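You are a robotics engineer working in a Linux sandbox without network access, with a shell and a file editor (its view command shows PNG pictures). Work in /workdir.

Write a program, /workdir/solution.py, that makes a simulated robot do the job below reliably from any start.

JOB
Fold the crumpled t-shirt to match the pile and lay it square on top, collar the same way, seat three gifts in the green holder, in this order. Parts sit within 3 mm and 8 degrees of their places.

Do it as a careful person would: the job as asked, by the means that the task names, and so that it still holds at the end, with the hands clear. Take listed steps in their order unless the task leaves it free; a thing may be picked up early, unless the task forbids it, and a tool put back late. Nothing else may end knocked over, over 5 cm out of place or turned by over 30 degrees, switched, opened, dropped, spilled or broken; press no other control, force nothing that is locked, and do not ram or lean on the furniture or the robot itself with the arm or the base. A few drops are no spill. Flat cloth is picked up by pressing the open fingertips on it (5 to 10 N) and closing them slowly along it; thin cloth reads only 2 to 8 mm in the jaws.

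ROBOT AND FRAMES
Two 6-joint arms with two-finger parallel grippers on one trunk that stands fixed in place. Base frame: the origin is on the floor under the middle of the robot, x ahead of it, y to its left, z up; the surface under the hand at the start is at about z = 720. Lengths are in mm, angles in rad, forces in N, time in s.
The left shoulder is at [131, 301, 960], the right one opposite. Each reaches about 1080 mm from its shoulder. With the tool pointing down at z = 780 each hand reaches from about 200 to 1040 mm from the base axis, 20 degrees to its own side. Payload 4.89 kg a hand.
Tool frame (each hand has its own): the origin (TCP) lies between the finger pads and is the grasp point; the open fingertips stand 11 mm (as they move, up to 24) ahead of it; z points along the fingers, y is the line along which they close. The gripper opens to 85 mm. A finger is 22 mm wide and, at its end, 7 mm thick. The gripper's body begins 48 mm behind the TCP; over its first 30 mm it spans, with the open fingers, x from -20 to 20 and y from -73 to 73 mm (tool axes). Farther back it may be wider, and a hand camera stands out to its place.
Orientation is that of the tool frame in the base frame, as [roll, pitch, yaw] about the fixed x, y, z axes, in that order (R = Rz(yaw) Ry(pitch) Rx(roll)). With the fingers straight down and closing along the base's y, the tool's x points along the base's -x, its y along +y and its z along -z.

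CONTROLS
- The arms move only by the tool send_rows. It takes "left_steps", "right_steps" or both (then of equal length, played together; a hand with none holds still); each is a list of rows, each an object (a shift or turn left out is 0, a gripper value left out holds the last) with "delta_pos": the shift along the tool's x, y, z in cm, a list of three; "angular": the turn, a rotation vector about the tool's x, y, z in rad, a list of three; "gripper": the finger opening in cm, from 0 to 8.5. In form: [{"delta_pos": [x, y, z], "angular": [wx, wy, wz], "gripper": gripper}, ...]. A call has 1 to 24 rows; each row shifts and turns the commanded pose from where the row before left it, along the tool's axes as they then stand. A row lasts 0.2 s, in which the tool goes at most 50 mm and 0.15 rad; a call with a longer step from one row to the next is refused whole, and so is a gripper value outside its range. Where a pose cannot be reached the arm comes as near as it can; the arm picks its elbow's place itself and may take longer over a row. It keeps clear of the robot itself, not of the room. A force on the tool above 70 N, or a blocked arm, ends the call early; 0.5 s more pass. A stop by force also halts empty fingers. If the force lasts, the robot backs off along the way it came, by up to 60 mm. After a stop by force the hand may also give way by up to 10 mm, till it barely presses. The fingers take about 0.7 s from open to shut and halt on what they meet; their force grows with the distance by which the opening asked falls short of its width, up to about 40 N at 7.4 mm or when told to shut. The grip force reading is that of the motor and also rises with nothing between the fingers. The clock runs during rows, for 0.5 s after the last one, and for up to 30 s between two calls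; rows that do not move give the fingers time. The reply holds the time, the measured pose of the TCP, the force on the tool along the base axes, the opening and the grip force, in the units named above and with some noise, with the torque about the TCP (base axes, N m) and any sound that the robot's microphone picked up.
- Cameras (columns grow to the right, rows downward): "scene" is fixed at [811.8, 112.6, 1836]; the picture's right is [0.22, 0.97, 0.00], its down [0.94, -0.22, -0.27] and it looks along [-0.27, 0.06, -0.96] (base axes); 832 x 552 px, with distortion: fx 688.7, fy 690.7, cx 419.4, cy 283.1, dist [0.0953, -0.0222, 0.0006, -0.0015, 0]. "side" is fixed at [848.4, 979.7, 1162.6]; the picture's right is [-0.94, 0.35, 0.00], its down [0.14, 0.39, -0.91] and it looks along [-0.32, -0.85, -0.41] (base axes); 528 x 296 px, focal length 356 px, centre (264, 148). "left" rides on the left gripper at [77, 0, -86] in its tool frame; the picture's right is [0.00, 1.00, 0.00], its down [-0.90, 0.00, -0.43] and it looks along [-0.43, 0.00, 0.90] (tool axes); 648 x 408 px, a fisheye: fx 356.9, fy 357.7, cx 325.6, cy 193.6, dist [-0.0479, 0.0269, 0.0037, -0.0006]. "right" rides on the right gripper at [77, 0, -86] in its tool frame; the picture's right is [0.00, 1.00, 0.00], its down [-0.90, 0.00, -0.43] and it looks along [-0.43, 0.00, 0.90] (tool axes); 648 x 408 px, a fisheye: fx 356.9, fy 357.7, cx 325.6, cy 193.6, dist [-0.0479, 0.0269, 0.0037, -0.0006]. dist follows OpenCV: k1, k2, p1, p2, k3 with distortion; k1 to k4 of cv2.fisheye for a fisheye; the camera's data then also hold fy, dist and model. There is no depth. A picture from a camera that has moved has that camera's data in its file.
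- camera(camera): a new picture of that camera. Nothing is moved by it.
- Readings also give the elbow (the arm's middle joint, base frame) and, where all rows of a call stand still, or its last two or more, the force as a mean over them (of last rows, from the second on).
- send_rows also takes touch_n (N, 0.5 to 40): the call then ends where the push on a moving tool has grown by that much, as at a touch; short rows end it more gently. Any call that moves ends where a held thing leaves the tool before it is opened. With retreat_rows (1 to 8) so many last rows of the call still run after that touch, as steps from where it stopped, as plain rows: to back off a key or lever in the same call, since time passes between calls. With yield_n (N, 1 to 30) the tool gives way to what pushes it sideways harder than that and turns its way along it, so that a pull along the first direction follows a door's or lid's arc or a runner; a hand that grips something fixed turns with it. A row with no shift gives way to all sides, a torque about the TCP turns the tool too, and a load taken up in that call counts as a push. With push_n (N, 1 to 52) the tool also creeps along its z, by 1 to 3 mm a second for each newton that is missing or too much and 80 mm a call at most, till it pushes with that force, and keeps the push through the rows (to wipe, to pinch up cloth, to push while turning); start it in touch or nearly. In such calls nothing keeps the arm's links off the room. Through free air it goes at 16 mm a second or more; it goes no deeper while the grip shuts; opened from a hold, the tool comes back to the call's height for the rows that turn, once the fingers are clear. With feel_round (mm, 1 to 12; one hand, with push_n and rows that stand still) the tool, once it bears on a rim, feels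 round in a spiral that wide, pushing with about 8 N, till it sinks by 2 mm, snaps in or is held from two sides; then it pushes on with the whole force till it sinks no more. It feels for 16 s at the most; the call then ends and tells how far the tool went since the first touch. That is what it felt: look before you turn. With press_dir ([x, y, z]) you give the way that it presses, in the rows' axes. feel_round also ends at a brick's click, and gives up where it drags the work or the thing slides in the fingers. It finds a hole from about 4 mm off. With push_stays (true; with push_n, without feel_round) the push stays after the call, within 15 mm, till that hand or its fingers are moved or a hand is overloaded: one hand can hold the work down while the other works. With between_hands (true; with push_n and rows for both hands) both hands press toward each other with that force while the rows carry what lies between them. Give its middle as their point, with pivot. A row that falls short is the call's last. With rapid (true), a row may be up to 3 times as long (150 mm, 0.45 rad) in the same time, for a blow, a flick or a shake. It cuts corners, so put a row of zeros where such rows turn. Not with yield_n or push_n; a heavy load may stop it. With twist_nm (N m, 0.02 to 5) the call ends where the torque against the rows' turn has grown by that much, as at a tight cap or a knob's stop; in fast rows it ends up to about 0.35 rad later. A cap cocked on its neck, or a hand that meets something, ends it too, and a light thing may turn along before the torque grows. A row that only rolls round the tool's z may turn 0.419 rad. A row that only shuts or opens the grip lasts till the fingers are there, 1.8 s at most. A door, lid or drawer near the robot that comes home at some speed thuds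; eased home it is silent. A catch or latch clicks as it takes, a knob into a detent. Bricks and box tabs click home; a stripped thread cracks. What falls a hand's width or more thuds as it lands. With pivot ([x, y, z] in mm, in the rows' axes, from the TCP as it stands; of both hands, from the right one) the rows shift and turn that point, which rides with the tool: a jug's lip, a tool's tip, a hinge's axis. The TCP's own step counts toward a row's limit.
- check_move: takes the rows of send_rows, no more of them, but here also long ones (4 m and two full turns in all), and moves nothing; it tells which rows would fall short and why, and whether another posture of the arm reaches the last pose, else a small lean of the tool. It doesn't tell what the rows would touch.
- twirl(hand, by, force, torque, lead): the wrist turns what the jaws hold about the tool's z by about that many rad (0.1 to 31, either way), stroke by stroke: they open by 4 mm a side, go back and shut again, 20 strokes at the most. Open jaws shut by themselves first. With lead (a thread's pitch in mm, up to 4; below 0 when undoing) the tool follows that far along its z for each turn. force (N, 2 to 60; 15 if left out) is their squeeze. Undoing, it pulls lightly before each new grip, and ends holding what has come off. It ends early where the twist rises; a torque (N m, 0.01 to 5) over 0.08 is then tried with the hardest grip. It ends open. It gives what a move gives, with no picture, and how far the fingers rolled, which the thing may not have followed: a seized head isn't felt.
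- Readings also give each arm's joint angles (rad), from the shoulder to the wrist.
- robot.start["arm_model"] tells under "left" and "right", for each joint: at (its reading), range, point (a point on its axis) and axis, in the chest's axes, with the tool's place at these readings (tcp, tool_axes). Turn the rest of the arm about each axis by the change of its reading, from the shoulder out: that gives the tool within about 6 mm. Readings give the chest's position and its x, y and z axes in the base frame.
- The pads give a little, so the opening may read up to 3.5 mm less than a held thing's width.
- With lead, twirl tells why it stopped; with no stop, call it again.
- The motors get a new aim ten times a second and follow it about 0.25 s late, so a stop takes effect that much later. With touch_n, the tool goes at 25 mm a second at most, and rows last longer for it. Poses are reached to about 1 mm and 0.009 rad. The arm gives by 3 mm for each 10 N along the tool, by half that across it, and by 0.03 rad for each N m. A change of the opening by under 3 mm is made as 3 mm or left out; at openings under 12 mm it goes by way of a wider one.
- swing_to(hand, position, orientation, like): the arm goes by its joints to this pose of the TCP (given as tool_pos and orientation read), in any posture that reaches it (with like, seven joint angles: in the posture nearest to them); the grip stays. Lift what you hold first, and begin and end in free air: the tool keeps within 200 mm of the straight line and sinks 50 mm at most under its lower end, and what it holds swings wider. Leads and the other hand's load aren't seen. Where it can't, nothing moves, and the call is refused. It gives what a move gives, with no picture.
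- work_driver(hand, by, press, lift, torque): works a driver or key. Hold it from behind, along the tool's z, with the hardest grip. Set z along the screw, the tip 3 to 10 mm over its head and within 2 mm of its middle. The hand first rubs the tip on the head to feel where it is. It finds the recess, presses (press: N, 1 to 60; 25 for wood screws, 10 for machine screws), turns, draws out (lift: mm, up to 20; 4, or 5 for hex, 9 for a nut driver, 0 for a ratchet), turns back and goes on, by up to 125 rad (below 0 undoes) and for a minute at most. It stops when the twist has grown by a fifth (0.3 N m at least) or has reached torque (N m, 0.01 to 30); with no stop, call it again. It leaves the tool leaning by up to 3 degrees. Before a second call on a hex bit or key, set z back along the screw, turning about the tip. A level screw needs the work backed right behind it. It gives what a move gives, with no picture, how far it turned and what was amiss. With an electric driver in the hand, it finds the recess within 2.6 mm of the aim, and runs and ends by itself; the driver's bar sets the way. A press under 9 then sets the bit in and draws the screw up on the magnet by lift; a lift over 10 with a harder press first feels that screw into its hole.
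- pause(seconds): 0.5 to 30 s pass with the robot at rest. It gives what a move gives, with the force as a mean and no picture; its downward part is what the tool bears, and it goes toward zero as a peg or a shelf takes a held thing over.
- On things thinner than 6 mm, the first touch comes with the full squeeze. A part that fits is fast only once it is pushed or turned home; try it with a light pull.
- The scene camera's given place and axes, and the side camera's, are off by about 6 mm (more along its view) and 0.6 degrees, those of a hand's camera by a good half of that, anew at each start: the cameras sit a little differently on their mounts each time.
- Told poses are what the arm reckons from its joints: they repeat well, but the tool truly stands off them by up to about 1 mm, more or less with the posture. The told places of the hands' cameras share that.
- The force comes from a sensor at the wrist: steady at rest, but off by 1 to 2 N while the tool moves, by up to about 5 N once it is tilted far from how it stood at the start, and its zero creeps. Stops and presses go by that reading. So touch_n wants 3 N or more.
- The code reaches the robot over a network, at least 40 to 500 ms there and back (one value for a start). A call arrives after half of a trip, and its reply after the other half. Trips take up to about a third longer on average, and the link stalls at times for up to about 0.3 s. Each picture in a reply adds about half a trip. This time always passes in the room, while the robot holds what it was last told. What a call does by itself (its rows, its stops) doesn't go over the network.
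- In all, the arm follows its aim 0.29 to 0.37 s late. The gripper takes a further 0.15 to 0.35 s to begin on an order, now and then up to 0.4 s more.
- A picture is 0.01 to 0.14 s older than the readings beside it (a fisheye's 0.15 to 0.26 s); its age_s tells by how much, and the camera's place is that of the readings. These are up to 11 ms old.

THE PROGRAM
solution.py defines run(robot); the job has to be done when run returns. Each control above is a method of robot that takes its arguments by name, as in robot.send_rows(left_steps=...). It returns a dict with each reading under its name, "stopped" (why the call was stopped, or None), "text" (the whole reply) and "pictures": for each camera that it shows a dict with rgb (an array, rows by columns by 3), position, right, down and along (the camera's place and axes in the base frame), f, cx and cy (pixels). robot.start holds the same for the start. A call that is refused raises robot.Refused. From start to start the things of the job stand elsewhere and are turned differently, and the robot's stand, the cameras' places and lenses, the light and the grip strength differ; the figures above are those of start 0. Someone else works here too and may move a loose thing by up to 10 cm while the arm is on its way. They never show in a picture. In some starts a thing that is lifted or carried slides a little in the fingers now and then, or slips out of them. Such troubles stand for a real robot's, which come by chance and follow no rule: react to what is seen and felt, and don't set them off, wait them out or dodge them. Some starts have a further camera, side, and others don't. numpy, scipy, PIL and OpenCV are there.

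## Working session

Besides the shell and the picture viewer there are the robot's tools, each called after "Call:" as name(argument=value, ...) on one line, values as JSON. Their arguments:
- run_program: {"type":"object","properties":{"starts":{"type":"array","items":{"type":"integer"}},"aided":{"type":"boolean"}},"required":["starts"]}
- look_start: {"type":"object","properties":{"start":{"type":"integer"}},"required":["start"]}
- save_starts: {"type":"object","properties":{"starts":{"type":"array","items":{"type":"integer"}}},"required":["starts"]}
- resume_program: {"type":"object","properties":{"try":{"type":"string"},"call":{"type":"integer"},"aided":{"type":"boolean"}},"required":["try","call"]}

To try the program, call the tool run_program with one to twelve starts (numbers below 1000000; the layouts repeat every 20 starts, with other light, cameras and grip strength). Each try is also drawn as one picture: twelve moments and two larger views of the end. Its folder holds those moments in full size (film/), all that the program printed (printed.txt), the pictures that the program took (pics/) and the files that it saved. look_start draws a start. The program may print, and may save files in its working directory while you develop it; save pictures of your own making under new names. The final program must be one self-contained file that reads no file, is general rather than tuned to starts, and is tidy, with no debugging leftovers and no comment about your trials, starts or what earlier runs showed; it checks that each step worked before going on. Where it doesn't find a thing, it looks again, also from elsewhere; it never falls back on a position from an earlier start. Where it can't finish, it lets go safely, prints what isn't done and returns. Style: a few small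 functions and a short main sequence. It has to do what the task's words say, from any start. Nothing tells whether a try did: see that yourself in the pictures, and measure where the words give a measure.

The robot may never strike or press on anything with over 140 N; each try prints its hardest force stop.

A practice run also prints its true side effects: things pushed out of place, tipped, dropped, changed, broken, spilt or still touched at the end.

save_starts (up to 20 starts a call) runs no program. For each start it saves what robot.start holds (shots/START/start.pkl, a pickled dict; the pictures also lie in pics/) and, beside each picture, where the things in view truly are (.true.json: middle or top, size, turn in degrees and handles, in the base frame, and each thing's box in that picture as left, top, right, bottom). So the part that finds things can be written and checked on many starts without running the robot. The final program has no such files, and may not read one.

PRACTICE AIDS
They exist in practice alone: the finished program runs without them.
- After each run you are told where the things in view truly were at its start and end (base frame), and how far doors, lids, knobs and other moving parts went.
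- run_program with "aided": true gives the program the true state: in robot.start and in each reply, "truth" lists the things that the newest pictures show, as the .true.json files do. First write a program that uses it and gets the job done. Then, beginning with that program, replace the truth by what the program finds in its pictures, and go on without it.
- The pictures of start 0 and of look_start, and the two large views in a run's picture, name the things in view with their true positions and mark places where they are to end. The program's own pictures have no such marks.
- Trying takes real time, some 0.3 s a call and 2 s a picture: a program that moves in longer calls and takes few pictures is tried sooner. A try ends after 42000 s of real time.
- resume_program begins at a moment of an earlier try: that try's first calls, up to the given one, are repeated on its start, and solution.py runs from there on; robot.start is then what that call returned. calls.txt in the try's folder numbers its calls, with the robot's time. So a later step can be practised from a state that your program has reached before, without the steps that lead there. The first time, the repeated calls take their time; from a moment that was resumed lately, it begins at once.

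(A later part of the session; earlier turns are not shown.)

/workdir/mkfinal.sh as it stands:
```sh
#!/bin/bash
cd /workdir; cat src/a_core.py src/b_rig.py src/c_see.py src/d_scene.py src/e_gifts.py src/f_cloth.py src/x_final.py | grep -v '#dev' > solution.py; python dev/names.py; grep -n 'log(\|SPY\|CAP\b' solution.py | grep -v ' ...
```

```bash
cd /workdir && cat src/a_core.py src/b_rig.py src/c_see.py
```

```text
"""Fold a crumpled t-shirt onto its pile, then seat three gifts in the green holder."""
from contextlib import suppress

import cv2
import numpy as np
from scipy.optimize import least_squares
from scipy.spatial.transform import Rotation, Slerp

TABLE = 720.0
HANDS = ('left', 'right')
SIDE = {'left': 1, 'right': -1}
OTHER = {'left': 'right', 'right': 'left'}
X, Y, UP = np.eye(3)
FINGER = 24.0       # the shut fingertips stand this far ahead of the TCP
REACH = 803.0       # the longest span asked of upper arm and forearm


class Failed(Exception):
    """A step did not work."""


# ---------------------------------------------------------------- geometry

def vec(*parts):
    return np.array(parts, float)


def at(point, z):
    return vec(point[0], point[1], z)


def unit(v):
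    return v / max(np.linalg.norm(v), 1e-9)


def bearing(v):
    return np.degrees(np.arctan2(v[1], v[0]))


def heading(degrees):
    return vec(np.cos(np.radians(degrees)), np.sin(np.radians(degrees)), 0)


def nearest_turn(angle, wish, period=180):
    return wish + (angle - wish + period / 2) % period - period / 2


def down(yaw=0.0, tilt=0.0):
    """Fingers down, camera on the side opposite to yaw; tilt leans the fingers toward yaw."""
    return Rotation.from_euler('ZY', [yaw, -tilt], degrees=True).as_matrix() @ np.diag([-1., 1., -1.])


def arm_base(hand):
    return vec(60, 420 * SIDE[hand], 960)


def stretch(hand, tip, rot):
    """How far upper arm and forearm must span to put the fingertips at tip; 817 mm is straight."""
    wrist = tip - 266 * rot[:, 2] - arm_base(hand)
    out = unit(at(wrist, 0))
    link = unit(np.cross(rot[:, 2], np.cross(UP, out)))
    return np.linalg.norm(out * np.sqrt(max(wrist @ out, 134)**2 - 133**2) + UP * wrist[2] - 100 * link)


def aim(hand, tip, yaw, level=False, least=0):
    """Pose with the fingertips at tip, leaning just enough to reach; level keeps both tips equally high."""
    out = unit(at(tip - arm_base(hand), 0))
    if level:
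        out = heading(yaw) * np.sign(heading(yaw) @ out)
    for lean in np.arange(least, 35 if level else 70):
        rot = Rotation.from_rotvec(np.radians(lean) * np.cross(out, UP)).as_matrix() @ down(yaw)
        if stretch(hand, tip, rot) < REACH:
            break
    return tip + UP * 11 * abs(rot[2, 0]) - FINGER * rot[:, 2], rot


def shortfall(hand, pose):
    return stretch(hand, pose[0] + FINGER * pose[1][:, 2], pose[1]) - REACH


def within_reach(hand, pose):
    """The pose, drawn toward the arm's base as far as needed."""
    return pose[0] - unit(at(pose[0] - arm_base(hand), 0)) * max(shortfall(hand, pose) - 8, 0), pose[1]


# ---------------------------------------------------------------- the robot

class Rig:
    """The robot with its newest readings, moved along poses given in the base frame."""

    def __init__(self, robot):
        self.robot = robot
        self.state = robot.start
        self.error = {hand: np.zeros(6) for hand in HANDS}

    def pose(self, hand):
        rot = Rotation.from_euler('xyz', self.state[hand + '_orientation']).as_matrix()
        return vec(*self.state[hand + '_tool_pos']), rot

    def tip(self, hand):
        pos, rot = self.pose(hand)
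        return pos + FINGER * rot[:, 2] - UP * 11 * abs(rot[2, 0])

    def raised(self, hand, z):
        """The hand's pose, lifted to z if it is lower."""
        pos, rot = self.pose(hand)
        return at(pos, max(pos[2], z)), rot

    def width(self, hand):
        return self.state[hand + '_width']

    def rows(self, steps, **options):
        try:
            self.state = self.robot.send_rows(**{h + '_steps': s for h, s in steps.items()}, **options)
        except self.robot.Refused as reason:
            raise Failed(f'a motion was refused: {reason}') from reason
        return self.state['stopped']

    def grip(self, hands, width):
        return self.rows({h: [{'gripper': width / 10}] for h in hands})

    def look(self, hand):
        cam = self.robot.camera(camera=hand)['pictures'][hand]
        return corrected(develop(cam, *self.pose(hand)), self.error[hand])

    def move(self, ways, speed=400, grip=None, rest=0, **options):
        """Take each hand through its list of poses; returns why the motion was stopped, if it was."""
        points = {h: np.array([p for p, _ in [self.pose(h)] + way]) for h, way in ways.items()}
        turns = {h: Rotation.from_matrix([r for _, r in [self.pose(h)] + way]) for h, way in ways.items()}
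        legs = [np.maximum(np.linalg.norm(np.diff(points[h], axis=0), axis=1),
                           340 * (turns[h][:-1].inv() * turns[h][1:]).magnitude()) for h in ways]
        knots = np.r_[0, np.cumsum(np.max(legs, axis=0) + 1e-3)]
        count = int(np.ceil(knots[-1] / (0.2 * speed)))
        count += 2 * (count > 1)
        ease = np.minimum(np.minimum(np.arange(count), np.arange(count)[::-1]) + 1, 3)
        marks = np.minimum(np.cumsum(ease) / ease.sum(), 1) * knots[-1]
        if np.diff(np.r_[0, marks]).max() > 48:
            options['rapid'] = True
        for part in np.array_split(np.r_[marks, [marks[-1]] * rest], (count + rest + 23) // 24):
            steps = {}
            for h in ways:
                spots = np.stack([np.interp(part, knots, axis) for axis in points[h].T], 1)
                poses = [self.pose(h)] + [within_reach(h, pose) for pose in zip(spots, Slerp(knots, turns[h])(part).as_matrix())]
                steps[h] = [{'delta_pos': (r.T @ (q - p) / 10).tolist(),
                             'angular': Rotation.from_matrix(r.T @ s).as_rotvec().tolist(),
                             **({} if grip is None else {'gripper': grip / 10})}
                            for (p, r), (q, s) in zip(poses, poses[1:])]
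            stopped = self.rows(steps, **options)
            if stopped:
                return stopped
            if any(np.linalg.norm(self.pose(h)[0] - points[h][-1]) > 12 for h in ways) and part[-1] == marks[-1]:
                return 'fell short'
        return None

    def go(self, ways, **options):
        """As move, for free air, where a stop means that the step failed."""
        stopped = self.move(ways, **options)
        if stopped:
            raise Failed(f'a motion was stopped: {stopped}')

    def travel(self, goals, clear=TABLE + 130, **options):
        """Take each hand up, across and down to its goal pose, with the TCP at least at clear on the way."""
        self.go({h: [self.raised(h, clear), (at(pos, max(pos[2], clear)), rot), (pos, rot)] for h, (pos, rot) in goals.items()},
                rest=3, **options)

    def watch(self, poses):
        """The pictures of the open hands from these poses."""
        self.travel(poses, speed=600, grip=85)
        return [self.look(hand) for hand in poses]


# ---------------------------------------------------------------- pictures

def axes(cam):
    return np.array([cam['right'], cam['down'], cam['along']], float)


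def project(cam, points):
    x, y, z = np.moveaxis((points - cam['position']) @ axes(cam).T, -1, 0)
    radius = np.maximum(np.hypot(x, y), 1e-9)
    angle = np.arctan2(radius, z)
    scale = angle * np.polyval(np.r_[cam['dist'][::-1], 1], angle**2) / radius
    return np.stack([x * scale * cam['f'] + cam['cx'], y * scale * cam['fy'] + cam['cy']], -1)


def corrected(cam, error):
    """The camera with its mounting error (a shift and a turn in its own axes) taken out."""
    right, below, along = Rotation.from_rotvec(error[3:]).as_matrix().T @ axes(cam)
    return {**cam, 'position': cam['position'] + error[:3] @ axes(cam), 'right': right, 'down': below, 'along': along}


def tints(rgb):
    """Per pixel, the logarithms of red over green, blue over green, and green, less those of the table."""
    red, green, blue = np.log(cv2.GaussianBlur(rgb.astype(np.float32), (0, 0), 0.6) + 4).transpose(2, 0, 1)
    tint = np.stack([red - green, blue - green, green], -1)
    # Whatever the camera's colour cast, the table is the bluest large thing in view.
    table = np.abs(blue - red - np.percentile(blue - red, 91)) < 0.15
    return tint - np.median(tint[table], axis=0)


def hide(cam, corners):
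    """Marks what a convex body hides in the picture as unseen."""
    cv2.fillConvexPoly(cam['clear'], cv2.convexHull(project(cam, corners).astype(np.int32)), 0)


def develop(cam, pos, rot):
    """Adds to a hand's picture its tints and the mask of what the open fingers leave clear."""
    cam = {**cam, 'tint': tints(cam['rgb']), 'clear': np.ones(cam['rgb'].shape[:2], np.float32)}
    for outline in (((39, 14), (53, 14), (39, -28), (57, -28)), ((36, -20), (72, -20), (22, -55), (110, -55))):
        for side in (1, -1):
            hide(cam, pos + np.array([(x, side * y, z) for x in (-14, 14) for y, z in outline]) @ rot.T)
    return cam


def view(hand, point, distance, yaw=0.0, tilt=0.0):
    """Pose that shows the point in the middle of the free part of the hand's picture, leaning just enough to reach."""
    out = unit(at(point - arm_base(hand), 0))
    for lean in np.radians(np.arange(60)):
        rot = Rotation.from_rotvec(lean * np.cross(out, UP)).as_matrix() @ down(yaw, tilt)
        pos = point - rot @ (vec(77, 0, -86) + distance * vec(-0.24, 0, 0.97))
        if stretch(hand, pos + FINGER * rot[:, 2], rot) < REACH - 15:
            break
    return pos, rot


def morph(mask, operation, size):
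    disc = cv2.getStructuringElement(cv2.MORPH_ELLIPSE, (size, size))
    return cv2.morphologyEx(mask.astype(np.uint8), operation, disc) > 0


class Plan:
    """Pictures redrawn from straight above at height z: 1 mm a cell, rows along x, columns along y."""

    def __init__(self, cams, centre, half, z):
        self.origin = np.round(at(centre, 0) - vec(half, half, 0)) + UP * z
        self.cells = self.origin + np.stack(np.mgrid[:2 * half, :2 * half, :1], -1)[:, :, 0]
        self.tint = np.zeros(self.cells.shape, np.float32)
        steepest = np.zeros(self.cells.shape[:2])
        for cam in cams:
            pixels = project(cam, self.cells).astype(np.float32)
            steep = cv2.remap(cam['clear'], pixels, None, cv2.INTER_NEAREST) * (cam['position'][2] - z)
            steep /= np.linalg.norm(self.cells - cam['position'], axis=2)
            better = steep > steepest
            self.tint[better] = cv2.remap(cam['tint'], pixels, None, cv2.INTER_LINEAR, borderMode=cv2.BORDER_REPLICATE)[better]
            steepest[better] = steep[better]
        self.seen = steepest > 0

    def points(self, cells):
        """Base-frame points of OpenCV's (column, row) pairs."""
        cells = np.reshape(cells, (-1, 2))
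        return self.origin + np.c_[cells[:, ::-1], np.zeros(len(cells))]

    def cover(self, outline):
        """Mask of what the outline encloses."""
        cells = np.round(outline - self.origin)[:, 1::-1].astype(np.int32)
        return cv2.fillPoly(np.zeros(self.seen.shape, np.uint8), [cells], 1) > 0

    def colour(self, name):
        """Mask of a colour, judged against the table's own."""
        red, blue, _ = self.tint.transpose(2, 0, 1)
        return self.seen & {'table': np.hypot(red, blue) < 0.12,
                            'pale': np.hypot(red - 0.29, blue + 0.2) < 0.15,
                            'yellow': (blue < -0.6) & (red > 0.15) & (red < 0.2 - 0.6 * blue),
                            'green': (blue < -0.33) & (red < -0.2),
                            'blue': (blue > 0.16) & (red < -0.1),
                            'red': (blue > -0.6) & (red > 0.7)}[name]

    def outlines(self, mask, least=200):
        """Outlines of the mask's blobs of at least that area, largest first."""
        found = cv2.findContours(mask.astype(np.uint8), cv2.RETR_EXTERNAL, cv2.CHAIN_APPROX_NONE)[0]
        return [self.points(c) for c in sorted(found, key=cv2.contourArea, reverse=True) if cv2.contourArea(c) >= least]


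def matches(a, b):
    """Pairs of points that show the same detail in two plans."""
    lights = [p.tint[..., 2] + p.tint[..., 1] / 2 for p in (a, b)]
    greys = [np.uint8(np.clip(128 + 150 * (g - cv2.GaussianBlur(g, (0, 0), 8)), 0, 255)) for g in lights]
    both = morph(a.seen & b.seen, cv2.MORPH_ERODE, 31).astype(np.uint8)
    first = cv2.goodFeaturesToTrack(greys[0], 60, 0.02, 8, mask=both, blockSize=7)
    if first is None:
        return np.zeros((2, 0, 3))
    second = cv2.calcOpticalFlowPyrLK(*greys, first, None, winSize=(15, 15), maxLevel=2)[0]
    back = cv2.calcOpticalFlowPyrLK(*greys[::-1], second, None, winSize=(15, 15), maxLevel=2)[0]
    good = np.linalg.norm(back - first, axis=2)[:, 0] < 0.3
    return a.points(first[good]), b.points(second[good])


def mounting_error(cams, centre):
    """The camera's error that makes the sight lines to the same details meet."""
    plans = [Plan([cam], centre, 190, centre[2]) for cam in cams]
    pairs = [[(cams[k], (seen - cams[k]['position']) @ axes(cams[k]).T) for k, seen in zip((i, j), matches(plans[i], plans[j]))]
             for i in range(len(cams)) for j in range(i)]
    usual = vec(3, 3, 3, 0.005, 0.005, 0.005)

    def gaps(error):
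        out = [1.5 * error]
        for (a, p), (b, q) in pairs:
            a, b = corrected(a, error * usual), corrected(b, error * usual)
            across = np.cross(p @ axes(a), q @ axes(b))
            gap = across @ (a['position'] - b['position']) / np.linalg.norm(across, axis=1)
            out.append(np.sign(gap) * np.sqrt(np.log1p((gap / 0.5)**2)))
        return np.concatenate(out)
    return least_squares(gaps, np.zeros(6)).x * usual
```

```bash
cd /workdir && cat src/d_scene.py src/e_gifts.py
```

```text
# ---------------------------------------------------------------- the things on the table

BOARD = TABLE + 8
PILE = (229, 189, TABLE + 50)       # length, width, top
HOLDER = (190, 120, TABLE + 22)
# Per gift: its size, and its pocket's place along the holder and toward the holder's lettering.
GIFTS = {'toothbrush case': ((150, 24, 22), (0, 30)),
         'toothpaste': ((100, 30, 28), (-33, -28)),
         'sticker roll': ((40, 40, 26), (60, -28))}


class Box:
    """A rectangle seen from above."""

    def __init__(self, centre, yaw, length, width):
        self.centre, self.yaw, self.length, self.width = at(centre, 0), yaw, length, width
        self.along, self.across = heading(yaw), heading(yaw + 90)

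    def turned(self, yaw):
        box = Box(self.centre, yaw, self.length, self.width)
        box.upright = self.upright
        return box

    def point(self, u, v, z=0.0):
        return at(self.centre + u * self.along + v * self.across, z)

    def local(self, points):
        return (points - self.centre) @ self.along, (points - self.centre) @ self.across

    def corners(self, z=0.0, margin=0.0):
        return np.array([self.point(u * (self.length / 2 + margin), v * (self.width / 2 + margin), z)
                         for u, v in ((1, 1), (1, -1), (-1, -1), (-1, 1))])


def even_box(points):
    """The box with the same middle and spread as the points' convex hull; yaw is that of its long side."""
    m = cv2.moments(cv2.convexHull(points[:, :2].astype(np.float32)))
    spread, ways = np.linalg.eigh(np.array([[m['mu20'], m['mu11']], [m['mu11'], m['mu02']]]) / m['m00'])
    return Box(vec(m['m10'], m['m01']) / m['m00'], bearing(ways[:, 1]), *np.sqrt(12 * spread[::-1]))


def tight_box(points, yaw=0.0):
    """The smallest box round the points, with its first side nearest to yaw."""
    centre, _, turn = cv2.minAreaRect(points[:, :2].astype(np.float32))
    box = Box(centre, nearest_turn(turn, yaw, 90), 0, 0)
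    return Box(centre, box.yaw, *np.ptp(box.local(points), axis=1))


def area(outline):
    return cv2.contourArea(outline[:, :2].astype(np.float32))


def overview(rig, distance=680):
    return rig.watch({h: view(h, vec(720, 350 * SIDE[h], TABLE), distance, -90 * SIDE[h]) for h in HANDS})


def from_above(rig, hand, box, z, distance, turn=0):
    """Plan of a thing from straight above it, with the picture's long side along the thing's."""
    yaw = nearest_turn(box.yaw + 90, -30 * SIDE[hand]) + turn
    return Plan(rig.watch({hand: view(hand, at(box.centre, z), distance, yaw, -14)}), box.centre, 200, z)


def spot_table(plan):
    """The table top as a box, from its front edge."""
    x, y, _ = plan.cells[morph(plan.colour('table'), cv2.MORPH_OPEN, 7)].T
    if len(x) < 100000:
        return None
    front = np.percentile(x, 1) - 4
    right, left = np.percentile(y[x < front + 25], 0.2), np.percentile(y, 99.8)
    return Box(vec(front + 320, (left + right) / 2), 0, 640, left - right)


def spot_pile(plan, within):
    """The yellow blob that is most like a folded shirt."""
    blobs = plan.outlines(morph(plan.colour('yellow') & within, cv2.MORPH_OPEN, 9), 0.7 * PILE[0] * PILE[1])
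    boxes = [(area(blob) / (box.length * box.width), box) for blob in blobs for box in [tight_box(blob)]]
    boxes = [(fill, box) for fill, box in boxes if fill > 0.8 and abs(box.length - PILE[0]) + abs(box.width - PILE[1]) < 70]
    return max(boxes, key=lambda pair: pair[0])[1] if boxes else None


def spot_holder(plan, within):
    """The holder, turned so that its lettering lies on the side of 'across'."""
    green = plan.colour('green') & within
    blobs = plan.outlines(morph(green, cv2.MORPH_OPEN, 3), 0.4 * HOLDER[0] * HOLDER[1])
    if not blobs:
        return None
    box = even_box(blobs[0])
    u, v = box.local(plan.cells[~green & plan.seen])
    rims = [np.sum((np.abs(u) < 40) & (np.abs(side * v - 51) < 4)) for side in (1, -1)]
    return Box(box.centre, box.yaw + 180 * np.argmax(rims), box.length, box.width)


def roll_mask(plan, within):
    """The small white thing that stands out most from what lies round it."""
    light = np.where(plan.colour('pale'), np.maximum(plan.tint[..., 2], 0.3), 0.3).astype(np.float32)
    radius = np.hypot(*np.mgrid[-29:30, -29:30])
    inner, outer = [cv2.filter2D(light, -1, np.float32(ring / ring.sum()))
                    for ring in ((radius > 11) & (radius < 18), (radius > 24) & (radius < 29))]
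    _, labels, stats, _ = cv2.connectedComponentsWithStats(np.uint8(plan.colour('red') | plan.colour('blue') | plan.colour('yellow')))
    others = morph((labels > 0) & (stats[labels, cv2.CC_STAT_AREA] > 400), cv2.MORPH_DILATE, 13)
    score = (inner - outer) * (within & ~morph(others, cv2.MORPH_CLOSE, 51))
    best = np.unravel_index(score.argmax(), score.shape)
    near = np.linalg.norm(plan.cells - plan.cells[best], axis=2) < 25
    return near & (light > inner[best] - 0.4 * score[best]) & (score[best] > 0.12)


def spot_gift(plan, within, name):
    """A gift's top face, and whether that is its proper top."""
    length, width, _ = GIFTS[name][0]
    colour = {'toothbrush case': 'blue', 'toothpaste': 'red'}.get(name)
    mask = plan.colour(colour) & within if colour else roll_mask(plan, within)
    blobs = plan.outlines(morph(morph(mask, cv2.MORPH_CLOSE, 5), cv2.MORPH_OPEN, 5), 0.35 * length * width)
    if not blobs:
        return None
    box = even_box(blobs[0])
    u, v = box.local(plan.cells)
    if name == 'toothpaste':
        # Its top is red but for a white stripe along one side.
        stripes = [plan.tint[..., 2][(np.abs(u) < 40) & (np.abs(side * v - box.width / 2 - 4) < 2)].mean() for side in (1, -1)]
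        upright = box.width < width - 4.5
        box = Box(box.point(0, upright * np.sign(stripes[0] - stripes[1]) * 4), box.yaw, box.length, box.width)
    elif name == 'toothbrush case':
        upright = (~mask)[(np.abs(u) < 35) & (np.abs(v) < 6)].mean() > 0.1
    else:
        upright = (~mask)[np.hypot(u, v) < 7].mean() > 0.8 and box.width > 30
    box.upright = upright
    return box


class Bench:
    """The table with its pile and holder, and the free lane between them."""

    def __init__(self, rig):
        self.rig = rig
        for distance in (680, 600, 520):
            self.cams = overview(rig, distance)
            self.table = spot_table(Plan(self.cams, vec(750, 0), 620, TABLE))
            if self.table:
                break
        else:
            raise Failed('the table was not found')
        self.front = self.table.point(-self.table.length / 2, 0)[0]
        self.pile, self.holder = self.search('pile', spot_pile), self.search('holder', spot_holder)
        self.calibrate('left', self.holder.point(0, -60, HOLDER[2]))
        self.calibrate('right', at(self.pile.centre, PILE[2]))
        self.measure_pile()
        self.mid = (self.pile.corners(margin=10)[:, 1].max() + self.holder.corners()[:, 1].min()) / 2

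    def lane(self, x, y=0.0, z=TABLE):
        """The point x behind the table's front edge and y to the left of the lane's middle."""
        return vec(self.front + x, self.mid + y, z)

    def in_lane(self, points):
        """Which points lie where the shirt needs room; its sleeves need more, near the front edge."""
        return np.abs(points[..., 1] - self.mid) < np.where(points[..., 0] < self.front + 280, 232, 185)

    def within(self, plan):
        return plan.cover(self.table.corners(margin=25))

    def search(self, name, spot, *args):
        """Finds a thing in the newest overview, else in a fresh one, else from nearer views all over the table."""
        spots = [self.table.point(u, v, TABLE) for u in (-200, 100) for v in (300, 0, -300)]
        for look in [None, overview] + spots:
            if look is overview:
                self.cams = overview(self.rig)
            cams = self.cams if look is None or look is overview else self.glance(look)
            plan = Plan(cams, self.table.centre, 520, TABLE + 28)
            found = spot(plan, self.within(plan), *args)
            if found:
                return found
        raise Failed(f'the {name} was not found')

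    def glance(self, point):
        hand = 'left' if point[1] > self.table.centre[1] else 'right'
        self.park(OTHER[hand])
        return self.rig.watch({hand: view(hand, point, 450)})

    def rest(self, hand):
        return vec(self.front, 480 * SIDE[hand], 1080), down(-30 * SIDE[hand])

    def park(self, *hands):
        self.rig.travel({h: self.rest(h) for h in hands}, speed=600)

    def back_off(self):
        """Sets down whatever is still held, opens the hands and parks them."""
        rig = self.rig
        for h in HANDS:
            with suppress(Failed):
                if rig.width(h) > 0.8 and rig.state[h + '_grasp_force'] > 4:
                    rig.move({h: [(at(rig.pose(h)[0], TABLE + 30), rig.pose(h)[1])]}, speed=25, touch_n=4)
                rig.grip([h], min(rig.width(h) + 20, 85))
                self.park(h)

    def calibrate(self, hand, centre):
        side = SIDE[hand]
        cams = [self.rig.watch({hand: view(hand, centre, distance, yaw * side, tilt)})[0]
                for distance, yaw, tilt in ((300, -90, 15), (200, -90, -15), (220, 0, -15), (260, 80, 15), (300, 0, 25), (460, 0, 0))]
        self.rig.error[hand] = mounting_error(cams, centre)

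    def measure_pile(self):
        plan = from_above(self.rig, 'right', self.pile, PILE[2] - 8, 420)
        self.pile = spot_pile(plan, self.within(plan)) or self.search('pile', spot_pile)


# ---------------------------------------------------------------- the gifts

BITE = 9                    # the fingertips hold a gift this far above its bottom
POCKET = HOLDER[2] - 9      # the height of the pockets' floors
EASY = 885                  # this far from its base an arm works with the fingers straight down


def distance(hand, points):
    return np.linalg.norm((points - arm_base(hand))[..., :2], axis=-1)


def measure(bench, hand, name, box):
    """A close look at a gift that was last seen as box; None if it is not there."""
    for _ in range(3):
        plan = from_above(bench.rig, hand, box, TABLE + 4 + GIFTS[name][0][2], 240)
        last, box = box, spot_gift(plan, bench.within(plan), name)
        if box and name == 'sticker roll' and box.upright:
            box = box.turned(last.yaw)
        if not box or np.linalg.norm(box.centre - last.centre) < 10:
            return box
    return None


def find_gift(bench, name):
    """The gift and the hand that is to take it."""
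    for _ in range(3):
        rough = bench.search(name, spot_gift, name)
        hand = 'left' if distance('left', rough.centre) < max(EASY, distance('right', rough.centre)) else 'right'
        bench.park(OTHER[hand])
        box = measure(bench, hand, name, rough.turned(0) if name == 'sticker roll' else rough)
        if box:
            return hand, box
        bench.cams = overview(bench.rig)
    raise Failed(f'the {name} was not found')


def jaw_pose(hand, box, z):
    return aim(hand, at(box.centre, z), nearest_turn(box.yaw, -40 * SIDE[hand]), level=True)


def let_go(rig, hand, name):
    rig.grip([hand], GIFTS[name][0][1] + 14)
    pos, rot = rig.pose(hand)
    rig.go({hand: [(pos - 25 * rot[:, 2], rot), (pos - 25 * rot[:, 2] + 40 * UP, rot)]}, speed=150)


def take(rig, hand, name, box):
    """Feels for what a gift lies on and grips it, one on its side by its top; returns whether that is its usual hold."""
    length, width, height = GIFTS[name][0]
    span, bite = (width, BITE) if box.upright else (height, height - 8)
    # Where a finger lands on a neighbour, a long gift is tried near its ends and a round one from other sides.
    for way in (0, 1, -1):
        hold = Box(box.point(0.52 * way * (length - width), 0), box.yaw + 50 * way * (span == length), 0, 0)
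        rig.travel({hand: jaw_pose(hand, hold, HOLDER[2] + height + 5)}, speed=600, grip=span + 14)
        rig.move({hand: [jaw_pose(hand, hold, TABLE - 2)]}, speed=30, touch_n=5)
        foot = rig.tip(hand)[2]
        log('foot', foot)  #dev
        if foot < HOLDER[2] + 2:
            break
    rig.move({hand: [jaw_pose(hand, hold, max(min(foot, BOARD) + bite, foot + 3))]}, speed=100)
    rig.grip([hand], span - 5)
    if abs(rig.width(hand) - span) > 4 or rig.state[hand + '_grasp_force'] < 5:
        raise Failed(f'the {name} was not gripped')
    return way == 0 and foot < BOARD + 5


def lower(rig, hand, box, floor, rim):
    """Lowers the held gift at box from above rim to floor; returns whether it got there."""
    lean = np.hypot(*rig.pose(hand)[1][:2, 2])
    rig.travel({hand: jaw_pose(hand, box, rim + BITE + 10 + 75 * lean)}, clear=TABLE + 82 + 100 * lean, speed=250)
    if 'left the tool' in (rig.move({hand: [jaw_pose(hand, box, floor + BITE)]}, speed=15, touch_n=4) or ''):
        raise Failed('the gift slipped out of the fingers')
    return rig.tip(hand)[2] < floor + BITE + 3.5


def insert(rig, hand, pocket):
    """Lowers the held gift into its pocket, and a little to each side where it meets the rim."""
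    return any(lower(rig, hand, Box(pocket.point(u, v), pocket.yaw, 0, 0), POCKET + 1, HOLDER[2])
               for u, v in ((0, 0), (0, 1.6), (0, -1.6), (1.8, 0), (-1.8, 0)))


def sits_low(rig, hand, name, pocket):
    """Presses lightly on the gift; returns whether its top is as low as when it stands level on its pocket's floor."""
    top = POCKET + GIFTS[name][0][2]
    rig.go({hand: [jaw_pose(hand, pocket, top + 22)]}, grip=12, rest=3)
    rig.move({hand: [jaw_pose(hand, pocket, top - 3)]}, speed=15, touch_n=4)
    felt = rig.tip(hand)[2]
    log('foot top', felt - top)  #dev
    rig.go({hand: [rig.raised(hand, TABLE + 130)]})
    return felt < top + 2.5


def free_spot(bench, name, wish, hands, aside=False):
    """The free flat place nearest to wish that these hands reach; aside keeps it out of the lane, on the side of wish."""
    length, width, _ = GIFTS[name][0]
    plan = Plan(bench.cams, bench.table.centre, 480, TABLE)
    inside = plan.cover(bench.table.corners(margin=-8))
    if aside:
        inside &= ~bench.in_lane(plan.cells) & ((plan.cells[..., 1] > bench.mid) == (wish[1] > bench.mid))
    board = plan.colour('pale') & ~morph(roll_mask(plan, inside), cv2.MORPH_DILATE, 15)
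    free = np.any([cv2.erode(np.uint8(morph(mask, cv2.MORPH_CLOSE, 5) & inside), np.ones((width + 44, length + 16)))
                   for mask in (plan.colour('table'), board)], axis=0)
    spots = plan.cells[free & np.all([distance(h, plan.cells) < EASY + 30 for h in hands], axis=0)]
    return Box(spots[np.linalg.norm(spots - at(wish, TABLE), axis=1).argmin()], 90, 0, 0) if len(spots) else None


def set_down(bench, hand, name, spot):
    lower(bench.rig, hand, spot, TABLE - 3, BOARD)
    let_go(bench.rig, hand, name)


def tip_over(bench, hand, name, spot):
    """Stands the held gift on an edge, past its balance, and draws back so that it sinks onto its next face."""
    rig, roll = bench.rig, np.radians(58)
    rot = Rotation.from_rotvec(-roll * spot.along).as_matrix() @ jaw_pose(hand, spot, TABLE)[1]
    pos = at(spot.centre, TABLE + (GIFTS[name][0][2] - 8) * np.cos(roll) + rig.width(hand) / 2 * np.sin(roll)) - FINGER * rot[:, 2]
    rig.travel({hand: (pos + 20 * UP, rot)}, speed=250)
    rig.move({hand: [(pos - 5 * UP, rot)]}, speed=15, touch_n=4)
    pos = rig.pose(hand)[0]
    rig.move({hand: [(pos + back * spot.across + z * UP, rot) for back, z in ((10, 1), (32, 3))]}, speed=25, grip=rig.width(hand) + 5)
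    rig.go({hand: [rig.raised(hand, TABLE + 90)]})


def clear_lane(bench):
    """Moves the gifts out of the way of the shirt."""
    for name in GIFTS:
        for _ in range(3):
            try:
                if not bench.in_lane(bench.search(name, spot_gift, name).corners()).any():
                    break
                hand, box = find_gift(bench, name)
                spot = free_spot(bench, name, box.centre, [hand], aside=True)
                if not spot:
                    break
                take(bench.rig, hand, name, box)
                set_down(bench, hand, name, spot)
            except Failed:
                bench.back_off()
            bench.cams = overview(bench.rig)


def find_pocket(bench, name):
    for _ in range(3):
        plan = from_above(bench.rig, 'left', bench.holder, HOLDER[2], 290)
        box = spot_holder(plan, bench.within(plan))
        if box and np.linalg.norm(box.centre - bench.holder.centre) < 20:
            bench.holder = box
            return Box(box.point(*GIFTS[name][1]), box.yaw, 0, 0)
        bench.cams = overview(bench.rig)
        bench.holder = bench.search('holder', spot_holder)
    raise Failed('the holder was not found')


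def seat(bench, name):
    """Brings a gift into its pocket; one that is far off, on its side or will not go in is first laid in the lane."""
    rig, seated = bench.rig, False
    for _ in range(16):
        if rig.state['clock'] > CAP[1]: break  #dev
        try:
            bench.cams = overview(rig)
            pocket = find_pocket(bench, name)
            hand, box = find_gift(bench, name)
            log('gift', name, box.centre, box.yaw, box.length, box.width, box.upright, '| pocket', pocket.centre, SPY.truth.get(name))  #dev
            if seated and box.upright and np.linalg.norm(box.centre - pocket.centre) < 3:
                return
            seated, spot = False, free_spot(bench, name, vec(bench.front + 120, 30), HANDS) or box
            ready = take(rig, hand, name, box) and hand == 'left' and distance(hand, box.centre) < EASY + 30
            if not box.upright:
                tip_over(bench, hand, name, spot)
            elif ready and insert(rig, hand, pocket):
                let_go(rig, hand, name)
                seated = sits_low(rig, hand, name, pocket)
            else:
                set_down(bench, hand, name, spot)
        except Failed as reason:
            print(f'Another try at the {name}: {reason}')
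            bench.back_off()
    raise Failed(f'the {name} is not in its pocket')
```

```bash
cd /workdir && cat src/f_cloth.py src/x_final.py
```

```text
# ---------------------------------------------------------------- seeing and handling cloth

class Cloth:
    """The shirt as it lies, seen from above."""

    def __init__(self, plan):
        blobs = plan.outlines(morph(morph(plan.colour('yellow'), cv2.MORPH_CLOSE, 5), cv2.MORPH_OPEN, 5), 3000)
        if not blobs:
            raise Failed('the shirt was not found')
        self.outline = blobs[0]
        inside = plan.cover(self.outline)
        self.cells = plan.cells[inside]
        self.centre = self.cells.mean(0)
        self.logo = plan.cells[morph(plan.colour('pale') & inside, cv2.MORPH_OPEN, 7)]

    def tip(self, way, outward=0.0):
        """The point that lies farthest along way (and from the middle), and the way into the cloth from there."""
        offsets = self.outline - self.centre
        point = self.outline[np.argmax(offsets @ way + outward * np.linalg.norm(offsets, axis=1))]
        return point, unit(self.cells[np.linalg.norm(self.cells - point, axis=1) < 40].mean(0) - point)

    def edge(self, point, way, width=10):
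        """Where the cloth ends along way, in the band of that half width through point."""
        band = self.cells[np.abs((self.cells - point) @ np.cross(UP, way)) < width]
        if not len(band):
            raise Failed('the shirt is out of shape')
        return at(point + way * np.percentile((band - point) @ way, 99.8), TABLE)


def survey(bench, point=None, hands=HANDS, z=TABLE + 4):
    """Looks at the cloth round a point from both sides."""
    point = bench.lane(240) if point is None else point
    poses = {h: view(h, point + 120 * SIDE[h] * (len(hands) - 1) * Y, 260 + 130 * len(hands), -90 * SIDE[h]) for h in hands}
    cams = bench.rig.watch(poses)
    for cam in cams:
        hide(cam, np.r_[bench.pile.corners(TABLE, 12), bench.pile.corners(PILE[2], 12)])
    return Cloth(Plan(cams, point, 420, z))


def jaw_yaw(hand, point, inward):
    """The yaw that closes most nearly along inward and still lets both fingertips reach the point."""
    out = bearing(point - arm_base(hand))
    for yaw in np.linspace(nearest_turn(bearing(inward) + 90, out), out, 19):
        if shortfall(hand, aim(hand, point, yaw, level=True)) < 3:
            break
    return yaw


def pinch(rig, spots, opening=32, depth=10, askew=0, follow=1, lean=0):
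    """Pinches the cloth's edge; spots gives each hand its point there and the way inward. Returns the hands' yaws."""
    yaws = {h: jaw_yaw(h, point + (depth - 10) * inward, heading(bearing(inward) + askew)) for h, (point, inward) in spots.items()}
    ways = {h: heading(yaws[h] + 90) * (heading(yaws[h] + 90) @ inward) * follow for h, (_, inward) in spots.items()}

    def over(hand, inside, z, back=0):
        point, inward = spots[hand]
        return aim(hand, point + inside * inward + back * unit(at(arm_base(hand) - point, 0)) + z * UP, yaws[hand], True, lean)
    rig.go({h: [rig.raised(h, over(h, depth, 90)[0][2]), over(h, depth, 90, 60), over(h, depth, 35)] for h in spots},
           speed=550, grip=opening, rest=2)
    for inside in (depth, depth + 0.4 * opening, depth + 0.8 * opening):
        if inside > depth:
            rig.grip(spots, opening)
            rig.move({h: [rig.raised(h, over(h, inside, 20)[0][2]), over(h, inside, 20)] for h in spots}, speed=150)
        rig.move({h: [over(h, inside, 3)] for h in spots}, speed=50, touch_n=12)
        # The hand follows the outer finger, so that the inner one stays where it presses.
        rig.rows({h: [{}] * 2 + [{'delta_pos': (rig.pose(h)[1].T @ ways[h] * opening / 60).tolist(), 'gripper': opening * share}
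                                 for share in (0.06, 0, 0)] + [{}] for h in spots}, push_n=7)
        spots = {h: spot for h, spot in spots.items() if not holds(rig, h) or rig.state[h + '_grasp_force'] < 2}
        if not spots:
            return yaws
        log('MISS', list(spots))  #dev
    raise Failed('the fingers did not catch the cloth')


def holds(rig, hand):
    return 0.8 < rig.width(hand) < 15


def carry(rig, paths, speed=200, lean=0):
    """Takes the pinched cloth along; paths gives each hand its list of fingertip points and yaws."""
    rig.go({h: [within_reach(h, aim(h, tip, yaw, least=lean)) for tip, yaw in path] for h, path in paths.items()}, speed=speed)
    if not all(holds(rig, h) for h in paths):
        raise Failed('the cloth slipped out of the fingers')


def release(rig, ways, opening=18, stroke=30):
    """Opens a little and leaves along each hand's way, which strokes the pinched edge flat."""
    rig.grip(ways, opening)
    poses = {h: rig.pose(h) for h in ways}
    rig.go({h: [(pos + stroke * ways[h] + z * UP, rot) for z in (6, 60)] for h, (pos, rot) in poses.items()}, speed=200, grip=opening + 6)


def drop_in_lane(bench):
    """Parts the hands and trails the cloth that they still hold down into the lane; returns the way to its loose end."""
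    rig = bench.rig
    holding = [h for h in HANDS if holds(rig, h) and rig.tip(h)[2] > TABLE + 20][:1]
    empty = [h for h in HANDS if h not in holding]
    rig.grip(empty, 30)
    for h in empty:
        pos, rot = rig.pose(h)
        rig.move({h: [(pos + 30 * UP, rot)]})
        rig.move({h: [(pos + 40 * UP + 120 * unit(at(bench.rest(h)[0] - pos, 0)), rot)]})
    bench.park(*empty)
    for h in holding:
        rig.move({h: [aim(h, at(rig.tip(h), 1280), 0), aim(h, bench.lane(330, -100 * SIDE[h], 1280), 0)]})
        rig.move({h: [aim(h, bench.lane(x, y * SIDE[h], z), 0) for x, y, z in ((330, -100, 1200), (70, 150, 780))]}, speed=250)
        rig.grip([h], 40)
        return X - SIDE[h] * Y
    return -Y


# ---------------------------------------------------------------- opening the shirt out

def take_ends(bench, side):
    """Lifts the shirt by a tip on that side and trails it, so that the other hand can take its far end."""
    rig = bench.rig
    cloth = survey(bench)
    bench.park('right')
    point, inward = cloth.tip(side, outward=1)
    # A small, slanting bite takes the tip alone and not what lies next to it.
    pinch(rig, {'left': (at(point, TABLE), inward)}, opening=26, depth=5, askew=-47, follow=0)
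    tail, way = bench.lane(270, -140), heading(115)
    carry(rig, {'left': [(at(cloth.centre + (point - cloth.centre) / 2, 1000), -30), (at(cloth.centre, 1300), -30), (at(tail, 1300), -30)]}, 400)
    carry(rig, {'left': [(at(tail, 1240), -30), (at(tail + 360 * way, 1030), 0)]}, 250)
    point, inward = survey(bench, tail + 50 * way, ['right']).tip(-way)
    span = np.linalg.norm(rig.tip('left') - point) - 25
    log('span', span)  #dev
    if span < 350:
        raise Failed('the shirt does not hang by a corner')
    pinch(rig, {'right': (at(point, TABLE), inward)})
    return min(span, 440)


def take_sleeves(bench, cloth):
    """On a shirt that lies folded along its diagonal, takes the far sleeve and the near one on the other side."""
    far = max(HANDS, key=lambda h: (cloth.tip(X + 0.6 * SIDE[h] * Y)[0] - cloth.centre) @ (X + 0.6 * SIDE[h] * Y))
    tips = {far: cloth.tip(X + 0.6 * SIDE[far] * Y), OTHER[far]: cloth.tip(-0.6 * X - SIDE[far] * Y)}
    pinch(bench.rig, {h: (at(point, TABLE), inward) for h, (point, inward) in tips.items()}, depth=18)
    return min(np.linalg.norm(tips['left'][0] - tips['right'][0]) - 20, 400)


def lay_out(bench, span):
    """Spreads the shirt between the hands and draws it down onto the table toward the robot."""
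    rig = bench.rig
    carry(rig, {h: [(at(rig.tip(h), max(rig.tip(h)[2], 950)), 0), (bench.lane(300, SIDE[h] * span / 2, 1150), 0),
                    (bench.lane(390, SIDE[h] * span / 2, 1130), 0)] for h in HANDS}, 350)
    carry(rig, {h: [(bench.lane(x, SIDE[h] * span * share / 2, z), 0)
                    for x, z, share in ((400, 1080, 1), (90, 800, 1), (55, 770, 0.95), (55, 740, 0.85))] for h in HANDS})
    release(rig, {h: SIDE[h] * Y for h in HANDS}, stroke=15)
    return survey(bench)


def find_hem(cloth):
    """The hem as a box without length, if it lies straight along the cloth's far side."""
    left, right = [cloth.tip(X + side * Y)[0] for side in (1, -1)]
    hem = Box((left + right) / 2, bearing(left - right) - 90, 0, np.linalg.norm(left - right))
    u, v = hem.local(cloth.cells)
    filled = np.sum((u > -90) & (u < -10) & (np.abs(v) < hem.width / 2 - 10)) / (80 * (hem.width - 20))
    log('hem', hem.centre, hem.yaw, hem.width, 'over', u.max(), 'fill', round(filled, 2))  #dev
    return hem if 255 < hem.width < 335 and abs(hem.yaw) < 35 and u.max() < 22 and filled > 0.9 else None


def lay_by_hem(bench, hem):
    """Hangs the shirt by its hem in front of the table and draws it over the edge, which smooths it."""
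    rig = bench.rig
    pinch(rig, {h: (hem.point(-16, SIDE[h] * hem.width / 2, TABLE), -SIDE[h] * hem.across) for h in HANDS})
    half = min(hem.width / 2 - 16, 134)
    # The hem is drawn a little toward the robot's middle, where both hands reach it well.
    slant = Box(bench.lane(110), -bench.mid / 20, 0, 0)
    carry(rig, {h: [(bench.lane(x, SIDE[h] * half, z), 0) for x, z in ((280, 900), (50, 1120), (-40, 1170))] for h in HANDS}, 350)
    carry(rig, {h: [(bench.lane(-40, SIDE[h] * half, 1000), 0)]
                + [(slant.point(u, SIDE[h] * half, z), slant.yaw) for u, z in ((20, 860), (256, 770), (316, 730))] for h in HANDS})
    release(rig, {h: SIDE[h] * slant.across for h in HANDS})
    return survey(bench)


def find_body(cloth):
    """The box from collar to hem, if the shirt lies flat with its hem on the far side."""
    hem = find_hem(cloth)
    if not hem:
        return None
    u, v = hem.local(cloth.cells)
    neck = hem.point(u.min(), np.mean(np.percentile(v[u < u.min() + 45], [2, 98])))
    body = Box((neck + hem.centre) / 2, bearing(hem.centre - neck), -u.min(), hem.width)
    u, v = body.local(cloth.cells)
    filled = np.sum((np.abs(u - 25) < 175) & (np.abs(v) < 145)) / (350 * 290)
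    log('body', body.centre, body.yaw, body.length, body.width, 'fill', round(filled, 3), 'logo', len(cloth.logo))  #dev
    return body if 405 < body.length < 460 and filled > 0.975 and abs(body.yaw - hem.yaw) < 6 else None


def open_out(bench, side):
    """Lays the shirt flat on its front, with the collar toward the robot."""
    cloth = lay_out(bench, take_ends(bench, side))
    for _ in range(2):
        if not find_hem(cloth):
            cloth = lay_out(bench, take_sleeves(bench, cloth))
    for _ in range(2):
        hem = find_hem(cloth)
        if not hem or len(cloth.logo) > 1000:
            break
        cloth = lay_by_hem(bench, hem)
        body = find_body(cloth)
        if body and len(cloth.logo) < 1000:
            return cloth, body
    raise Failed('the shirt does not lie flat on its front')


# ---------------------------------------------------------------- folding and stacking

CREASE = 91         # the side folds lie this far from the shirt's middle at the shoulders,
HEM_CREASE = 72     # and this far at the hem


def fold(rig, spots, crease, way, height, lean=0, depth=10):
    """Turns the cloth at spots over, along way, about the line through crease."""
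    yaws = pinch(rig, spots, depth=depth, lean=lean)
    paths = {}
    for h, yaw in yaws.items():
        start, turn = rig.tip(h), 2 * (nearest_turn(bearing(way) + 90, yaw) - yaw)
        half = (crease - start) @ way
        paths[h] = [(at(start + way * half * (1 - np.cos(a)), TABLE + height * a / np.pi + (0.6 * half + 10) * np.sin(a)), yaw + turn * a / np.pi)
                    for a in np.linspace(0, np.pi, 9)[1:]]
    carry(rig, paths, 170, lean)
    release(rig, {h: way for h in spots})


def fold_side(bench, cloth, body, hand):
    """Folds in one side by its corner of the hem and its shoulder; the flap is deeper at the hem, so that it stays shut."""
    out = SIDE[hand] * body.across
    hem, shoulder = body.point(body.length / 2 - 22, 0), body.point(body.length / 2 - 362, 0)
    way = -unit(out + body.along * (CREASE - HEM_CREASE) / 340)
    # The leaning fingers touch with their near corner, which has to lie inside the slanting shoulder.
    spots = {hand: (cloth.edge(hem, out), way), OTHER[hand]: (cloth.edge(shoulder, out, 5) + 9 * body.along, way)}
    fold(bench.rig, spots, shoulder + CREASE * out, way, 14, lean=25)


def tuck_in(bench, body):
    """Folds in what still sticks out at the sides."""
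    for _ in range(4):
        cloth = survey(bench, at(body.centre, TABLE))
        over = {h: (cloth.tip(SIDE[h] * body.across)[0] - body.centre) @ body.across * SIDE[h] - CREASE for h in HANDS}
        hand = max(over, key=over.get)
        log('over', {h: round(o) for h, o in over.items()})  #dev
        if over[hand] < 15:
            return cloth
        out = SIDE[hand] * body.across
        fold(bench.rig, {hand: (at(cloth.tip(out)[0], TABLE), -out)}, body.centre + (CREASE + min(over[hand] - 38, 0)) * out, -out, 18)
    raise Failed('the sides did not stay folded')


def fold_half(bench, cloth, body):
    """Folds the hem up to the shoulders, with a bite deep enough to take the flaps along."""
    hem = body.point(body.length / 2 - 30, 0)
    inner = {h: cloth.edge(hem, SIDE[h] * body.across) - 20 * SIDE[h] * body.across for h in HANDS}
    spots = {h: (cloth.edge(inner[h], body.along), -body.along) for h in HANDS}
    log('hem hands', np.linalg.norm(inner['left'] - inner['right']))  #dev
    fold(bench.rig, spots, body.point(24, 0), -body.along, 24, lean=24, depth=18)


def find_packet(bench, body):
    """The folded shirt and its box."""
    cloth = survey(bench, body.point(-100, 0, TABLE), z=TABLE + 10)
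    box = tight_box(cloth.outline, body.yaw)
    log('packet', box.centre, box.yaw, box.length, box.width, round(len(cloth.cells) / box.length / box.width, 2))  #dev
    if abs(box.length - PILE[0]) > 25 or abs(box.width - PILE[1]) > 25 or len(cloth.cells) < 0.82 * box.length * box.width:
        raise Failed('the folded shirt does not match the pile')
    return cloth, box


def stack(bench, cloth, packet):
    """Lifts the packet by its fold and draws it down onto the pile from the far end, which brings the collar on top."""
    # The packet turns a little less than the hands do, so they turn a little more than the pile lies turned.
    rig, pile = bench.rig, Box(bench.pile.point(0, 0.15 * bench.pile.yaw), 1.1 * bench.pile.yaw, 0, 0)
    fold_end = packet.point(packet.length / 2 - 30, 0)
    inner = {h: cloth.edge(fold_end, SIDE[h] * packet.across) - 19 * SIDE[h] * packet.across for h in HANDS}
    pinch(rig, {h: (cloth.edge(inner[h], packet.along), -packet.along) for h in HANDS}, opening=42, depth=13, lean=18)
    half = np.linalg.norm(rig.tip('left') - rig.tip('right')) / 2
    hang, near = packet.length - 25, 25 - packet.length / 2

    def held(box, u, z, tilt=0.0, curl=1):
        """Both hands' places; tilt swings the top of the hanging packet to the left, curl bows it so that it stays shut."""
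        v, w = half * np.cos(tilt) - curl, half * np.sin(tilt)
        return {h: (box.point(u - 8 * curl, 0.8 * hang * np.sin(tilt) + SIDE[h] * v, z - SIDE[h] * w),
                    box.yaw - (90 - 20 * curl) * SIDE[h]) for h in HANDS}

    def paths(*places):
        return {h: [place[h] for place in places] for h in HANDS}
    for far, tilt in [(near + hang + 6 - min(k, 14), 0.005 * max(k - 6, 0)) for k in range(70)]:
        if shortfall('left', aim('left', *held(pile, far, 980, tilt)['left'])) < 8:
            break
    log('far', far, 'tilt', np.degrees(tilt), 'hang', hang, 'half', half)  #dev
    carry(rig, paths(held(packet, packet.length / 2 - 80, 830), held(packet, 50 - packet.length / 2, 950),
                     held(packet, 50 - packet.length / 2, 1020), held(pile, far, PILE[2] + hang + 40, tilt)), 250, 18)
    carry(rig, paths(held(pile, far, PILE[2] + hang - 8, tilt), held(pile, near + 45, PILE[2] + 40, tilt / 5, curl=0),
                     held(pile, near, PILE[2] + 14, curl=0)), 120, 18)
    release(rig, {h: -pile.along for h in HANDS}, 24, 36)


def pat(bench):
    """Presses the stacked shirt lightly, from its middle toward the fold, which takes out pleats."""
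    bench.park('left')
    pile = bench.pile
    for u in (-42, -68, -92):
        above, pressed = [aim('right', pile.point(u, 0, PILE[2] + z), pile.yaw) for z in (50, 4)]
        bench.rig.travel({'right': above}, clear=PILE[2] + 80, grip=70)
        bench.rig.move({'right': [pressed]}, speed=25, touch_n=8)


def lies_neatly(bench):
    """Whether the shirt lies on the pile with its print up and in the middle, and with nothing sticking out."""
    pile, cloth = bench.pile, Cloth(from_above(bench.rig, 'right', bench.pile, PILE[2] + 10, 470))
    if len(cloth.logo) < 1000:
        return False
    u, v = pile.local(cloth.outline)
    over = max(np.abs(u).max() - pile.length / 2, np.abs(v).max() - pile.width / 2)
    u, v = np.mean(pile.local(cloth.logo), axis=1)
    log('neat: over', over, 'logo', u, v, len(cloth.logo))  #dev
    bench.rig.watch({'right': view('right', at(bench.pile.centre, 780), 300, 0, 55)})  #dev
    return over < 20 and abs(v) < 15 and 8 < u < 50


def take_off(bench):
    """Lifts the shirt off the pile by its collar."""
    pile = bench.pile
    pinch(bench.rig, {'right': (pile.point(pile.length / 2 - 60, 0, PILE[2]), pile.across)}, follow=0)
    carry(bench.rig, {'right': [(pile.point(0, 0, 1000), 0)]})


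def fold_and_stack(bench, side):
    cloth, body = open_out(bench, side)
    fold_side(bench, cloth, body, 'left')
    fold_side(bench, survey(bench, at(body.centre, TABLE)), body, 'right')
    fold_half(bench, tuck_in(bench, body), body)
    bench.park('left')
    bench.measure_pile()
    stack(bench, *find_packet(bench, body))
    pat(bench)


def do_shirt(bench, tries=12):
    """Folds the shirt and stacks it; after a step that failed, it is opened out anew."""
    side = 0.25 * Y
    for number in range(tries):
        if bench.rig.state['clock'] > CAP[0]: break  #dev
        try:
            if number:
                side = drop_in_lane(bench)
                bench.cams = overview(bench.rig)
            clear_lane(bench)
            fold_and_stack(bench, side)
            if lies_neatly(bench):
                return
            if number > tries - 5:
                break
            if bench.rig.state['clock'] > CAP[0]: break  #dev
            print('Another try at the shirt: it does not lie neatly on the pile')
            take_off(bench)
        except Failed as reason:
            print(f'Another try at the shirt: {reason}')
    raise Failed('the shirt does not lie neatly folded on its pile')


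# ---------------------------------------------------------------- the job

def run(robot):
    try:
        bench = Bench(Rig(robot))
    except Failed as reason:
        print(f'Nothing is done: {reason}')
        return
    for step, *args in [(do_shirt,)] + [(seat, name) for name in GIFTS]:
        try:
            step(bench, *args)
        except Failed as reason:
            print(f'Not done: {reason}')
            bench.back_off()
    bench.back_off()
```

```bash
cd /workdir && ./mkfinal.sh && python -c "compile(open('solution.py').read(),'s','exec')" && cp -r src src_031
```

```text
undefined []
unused ['run']
1049 solution.py
```

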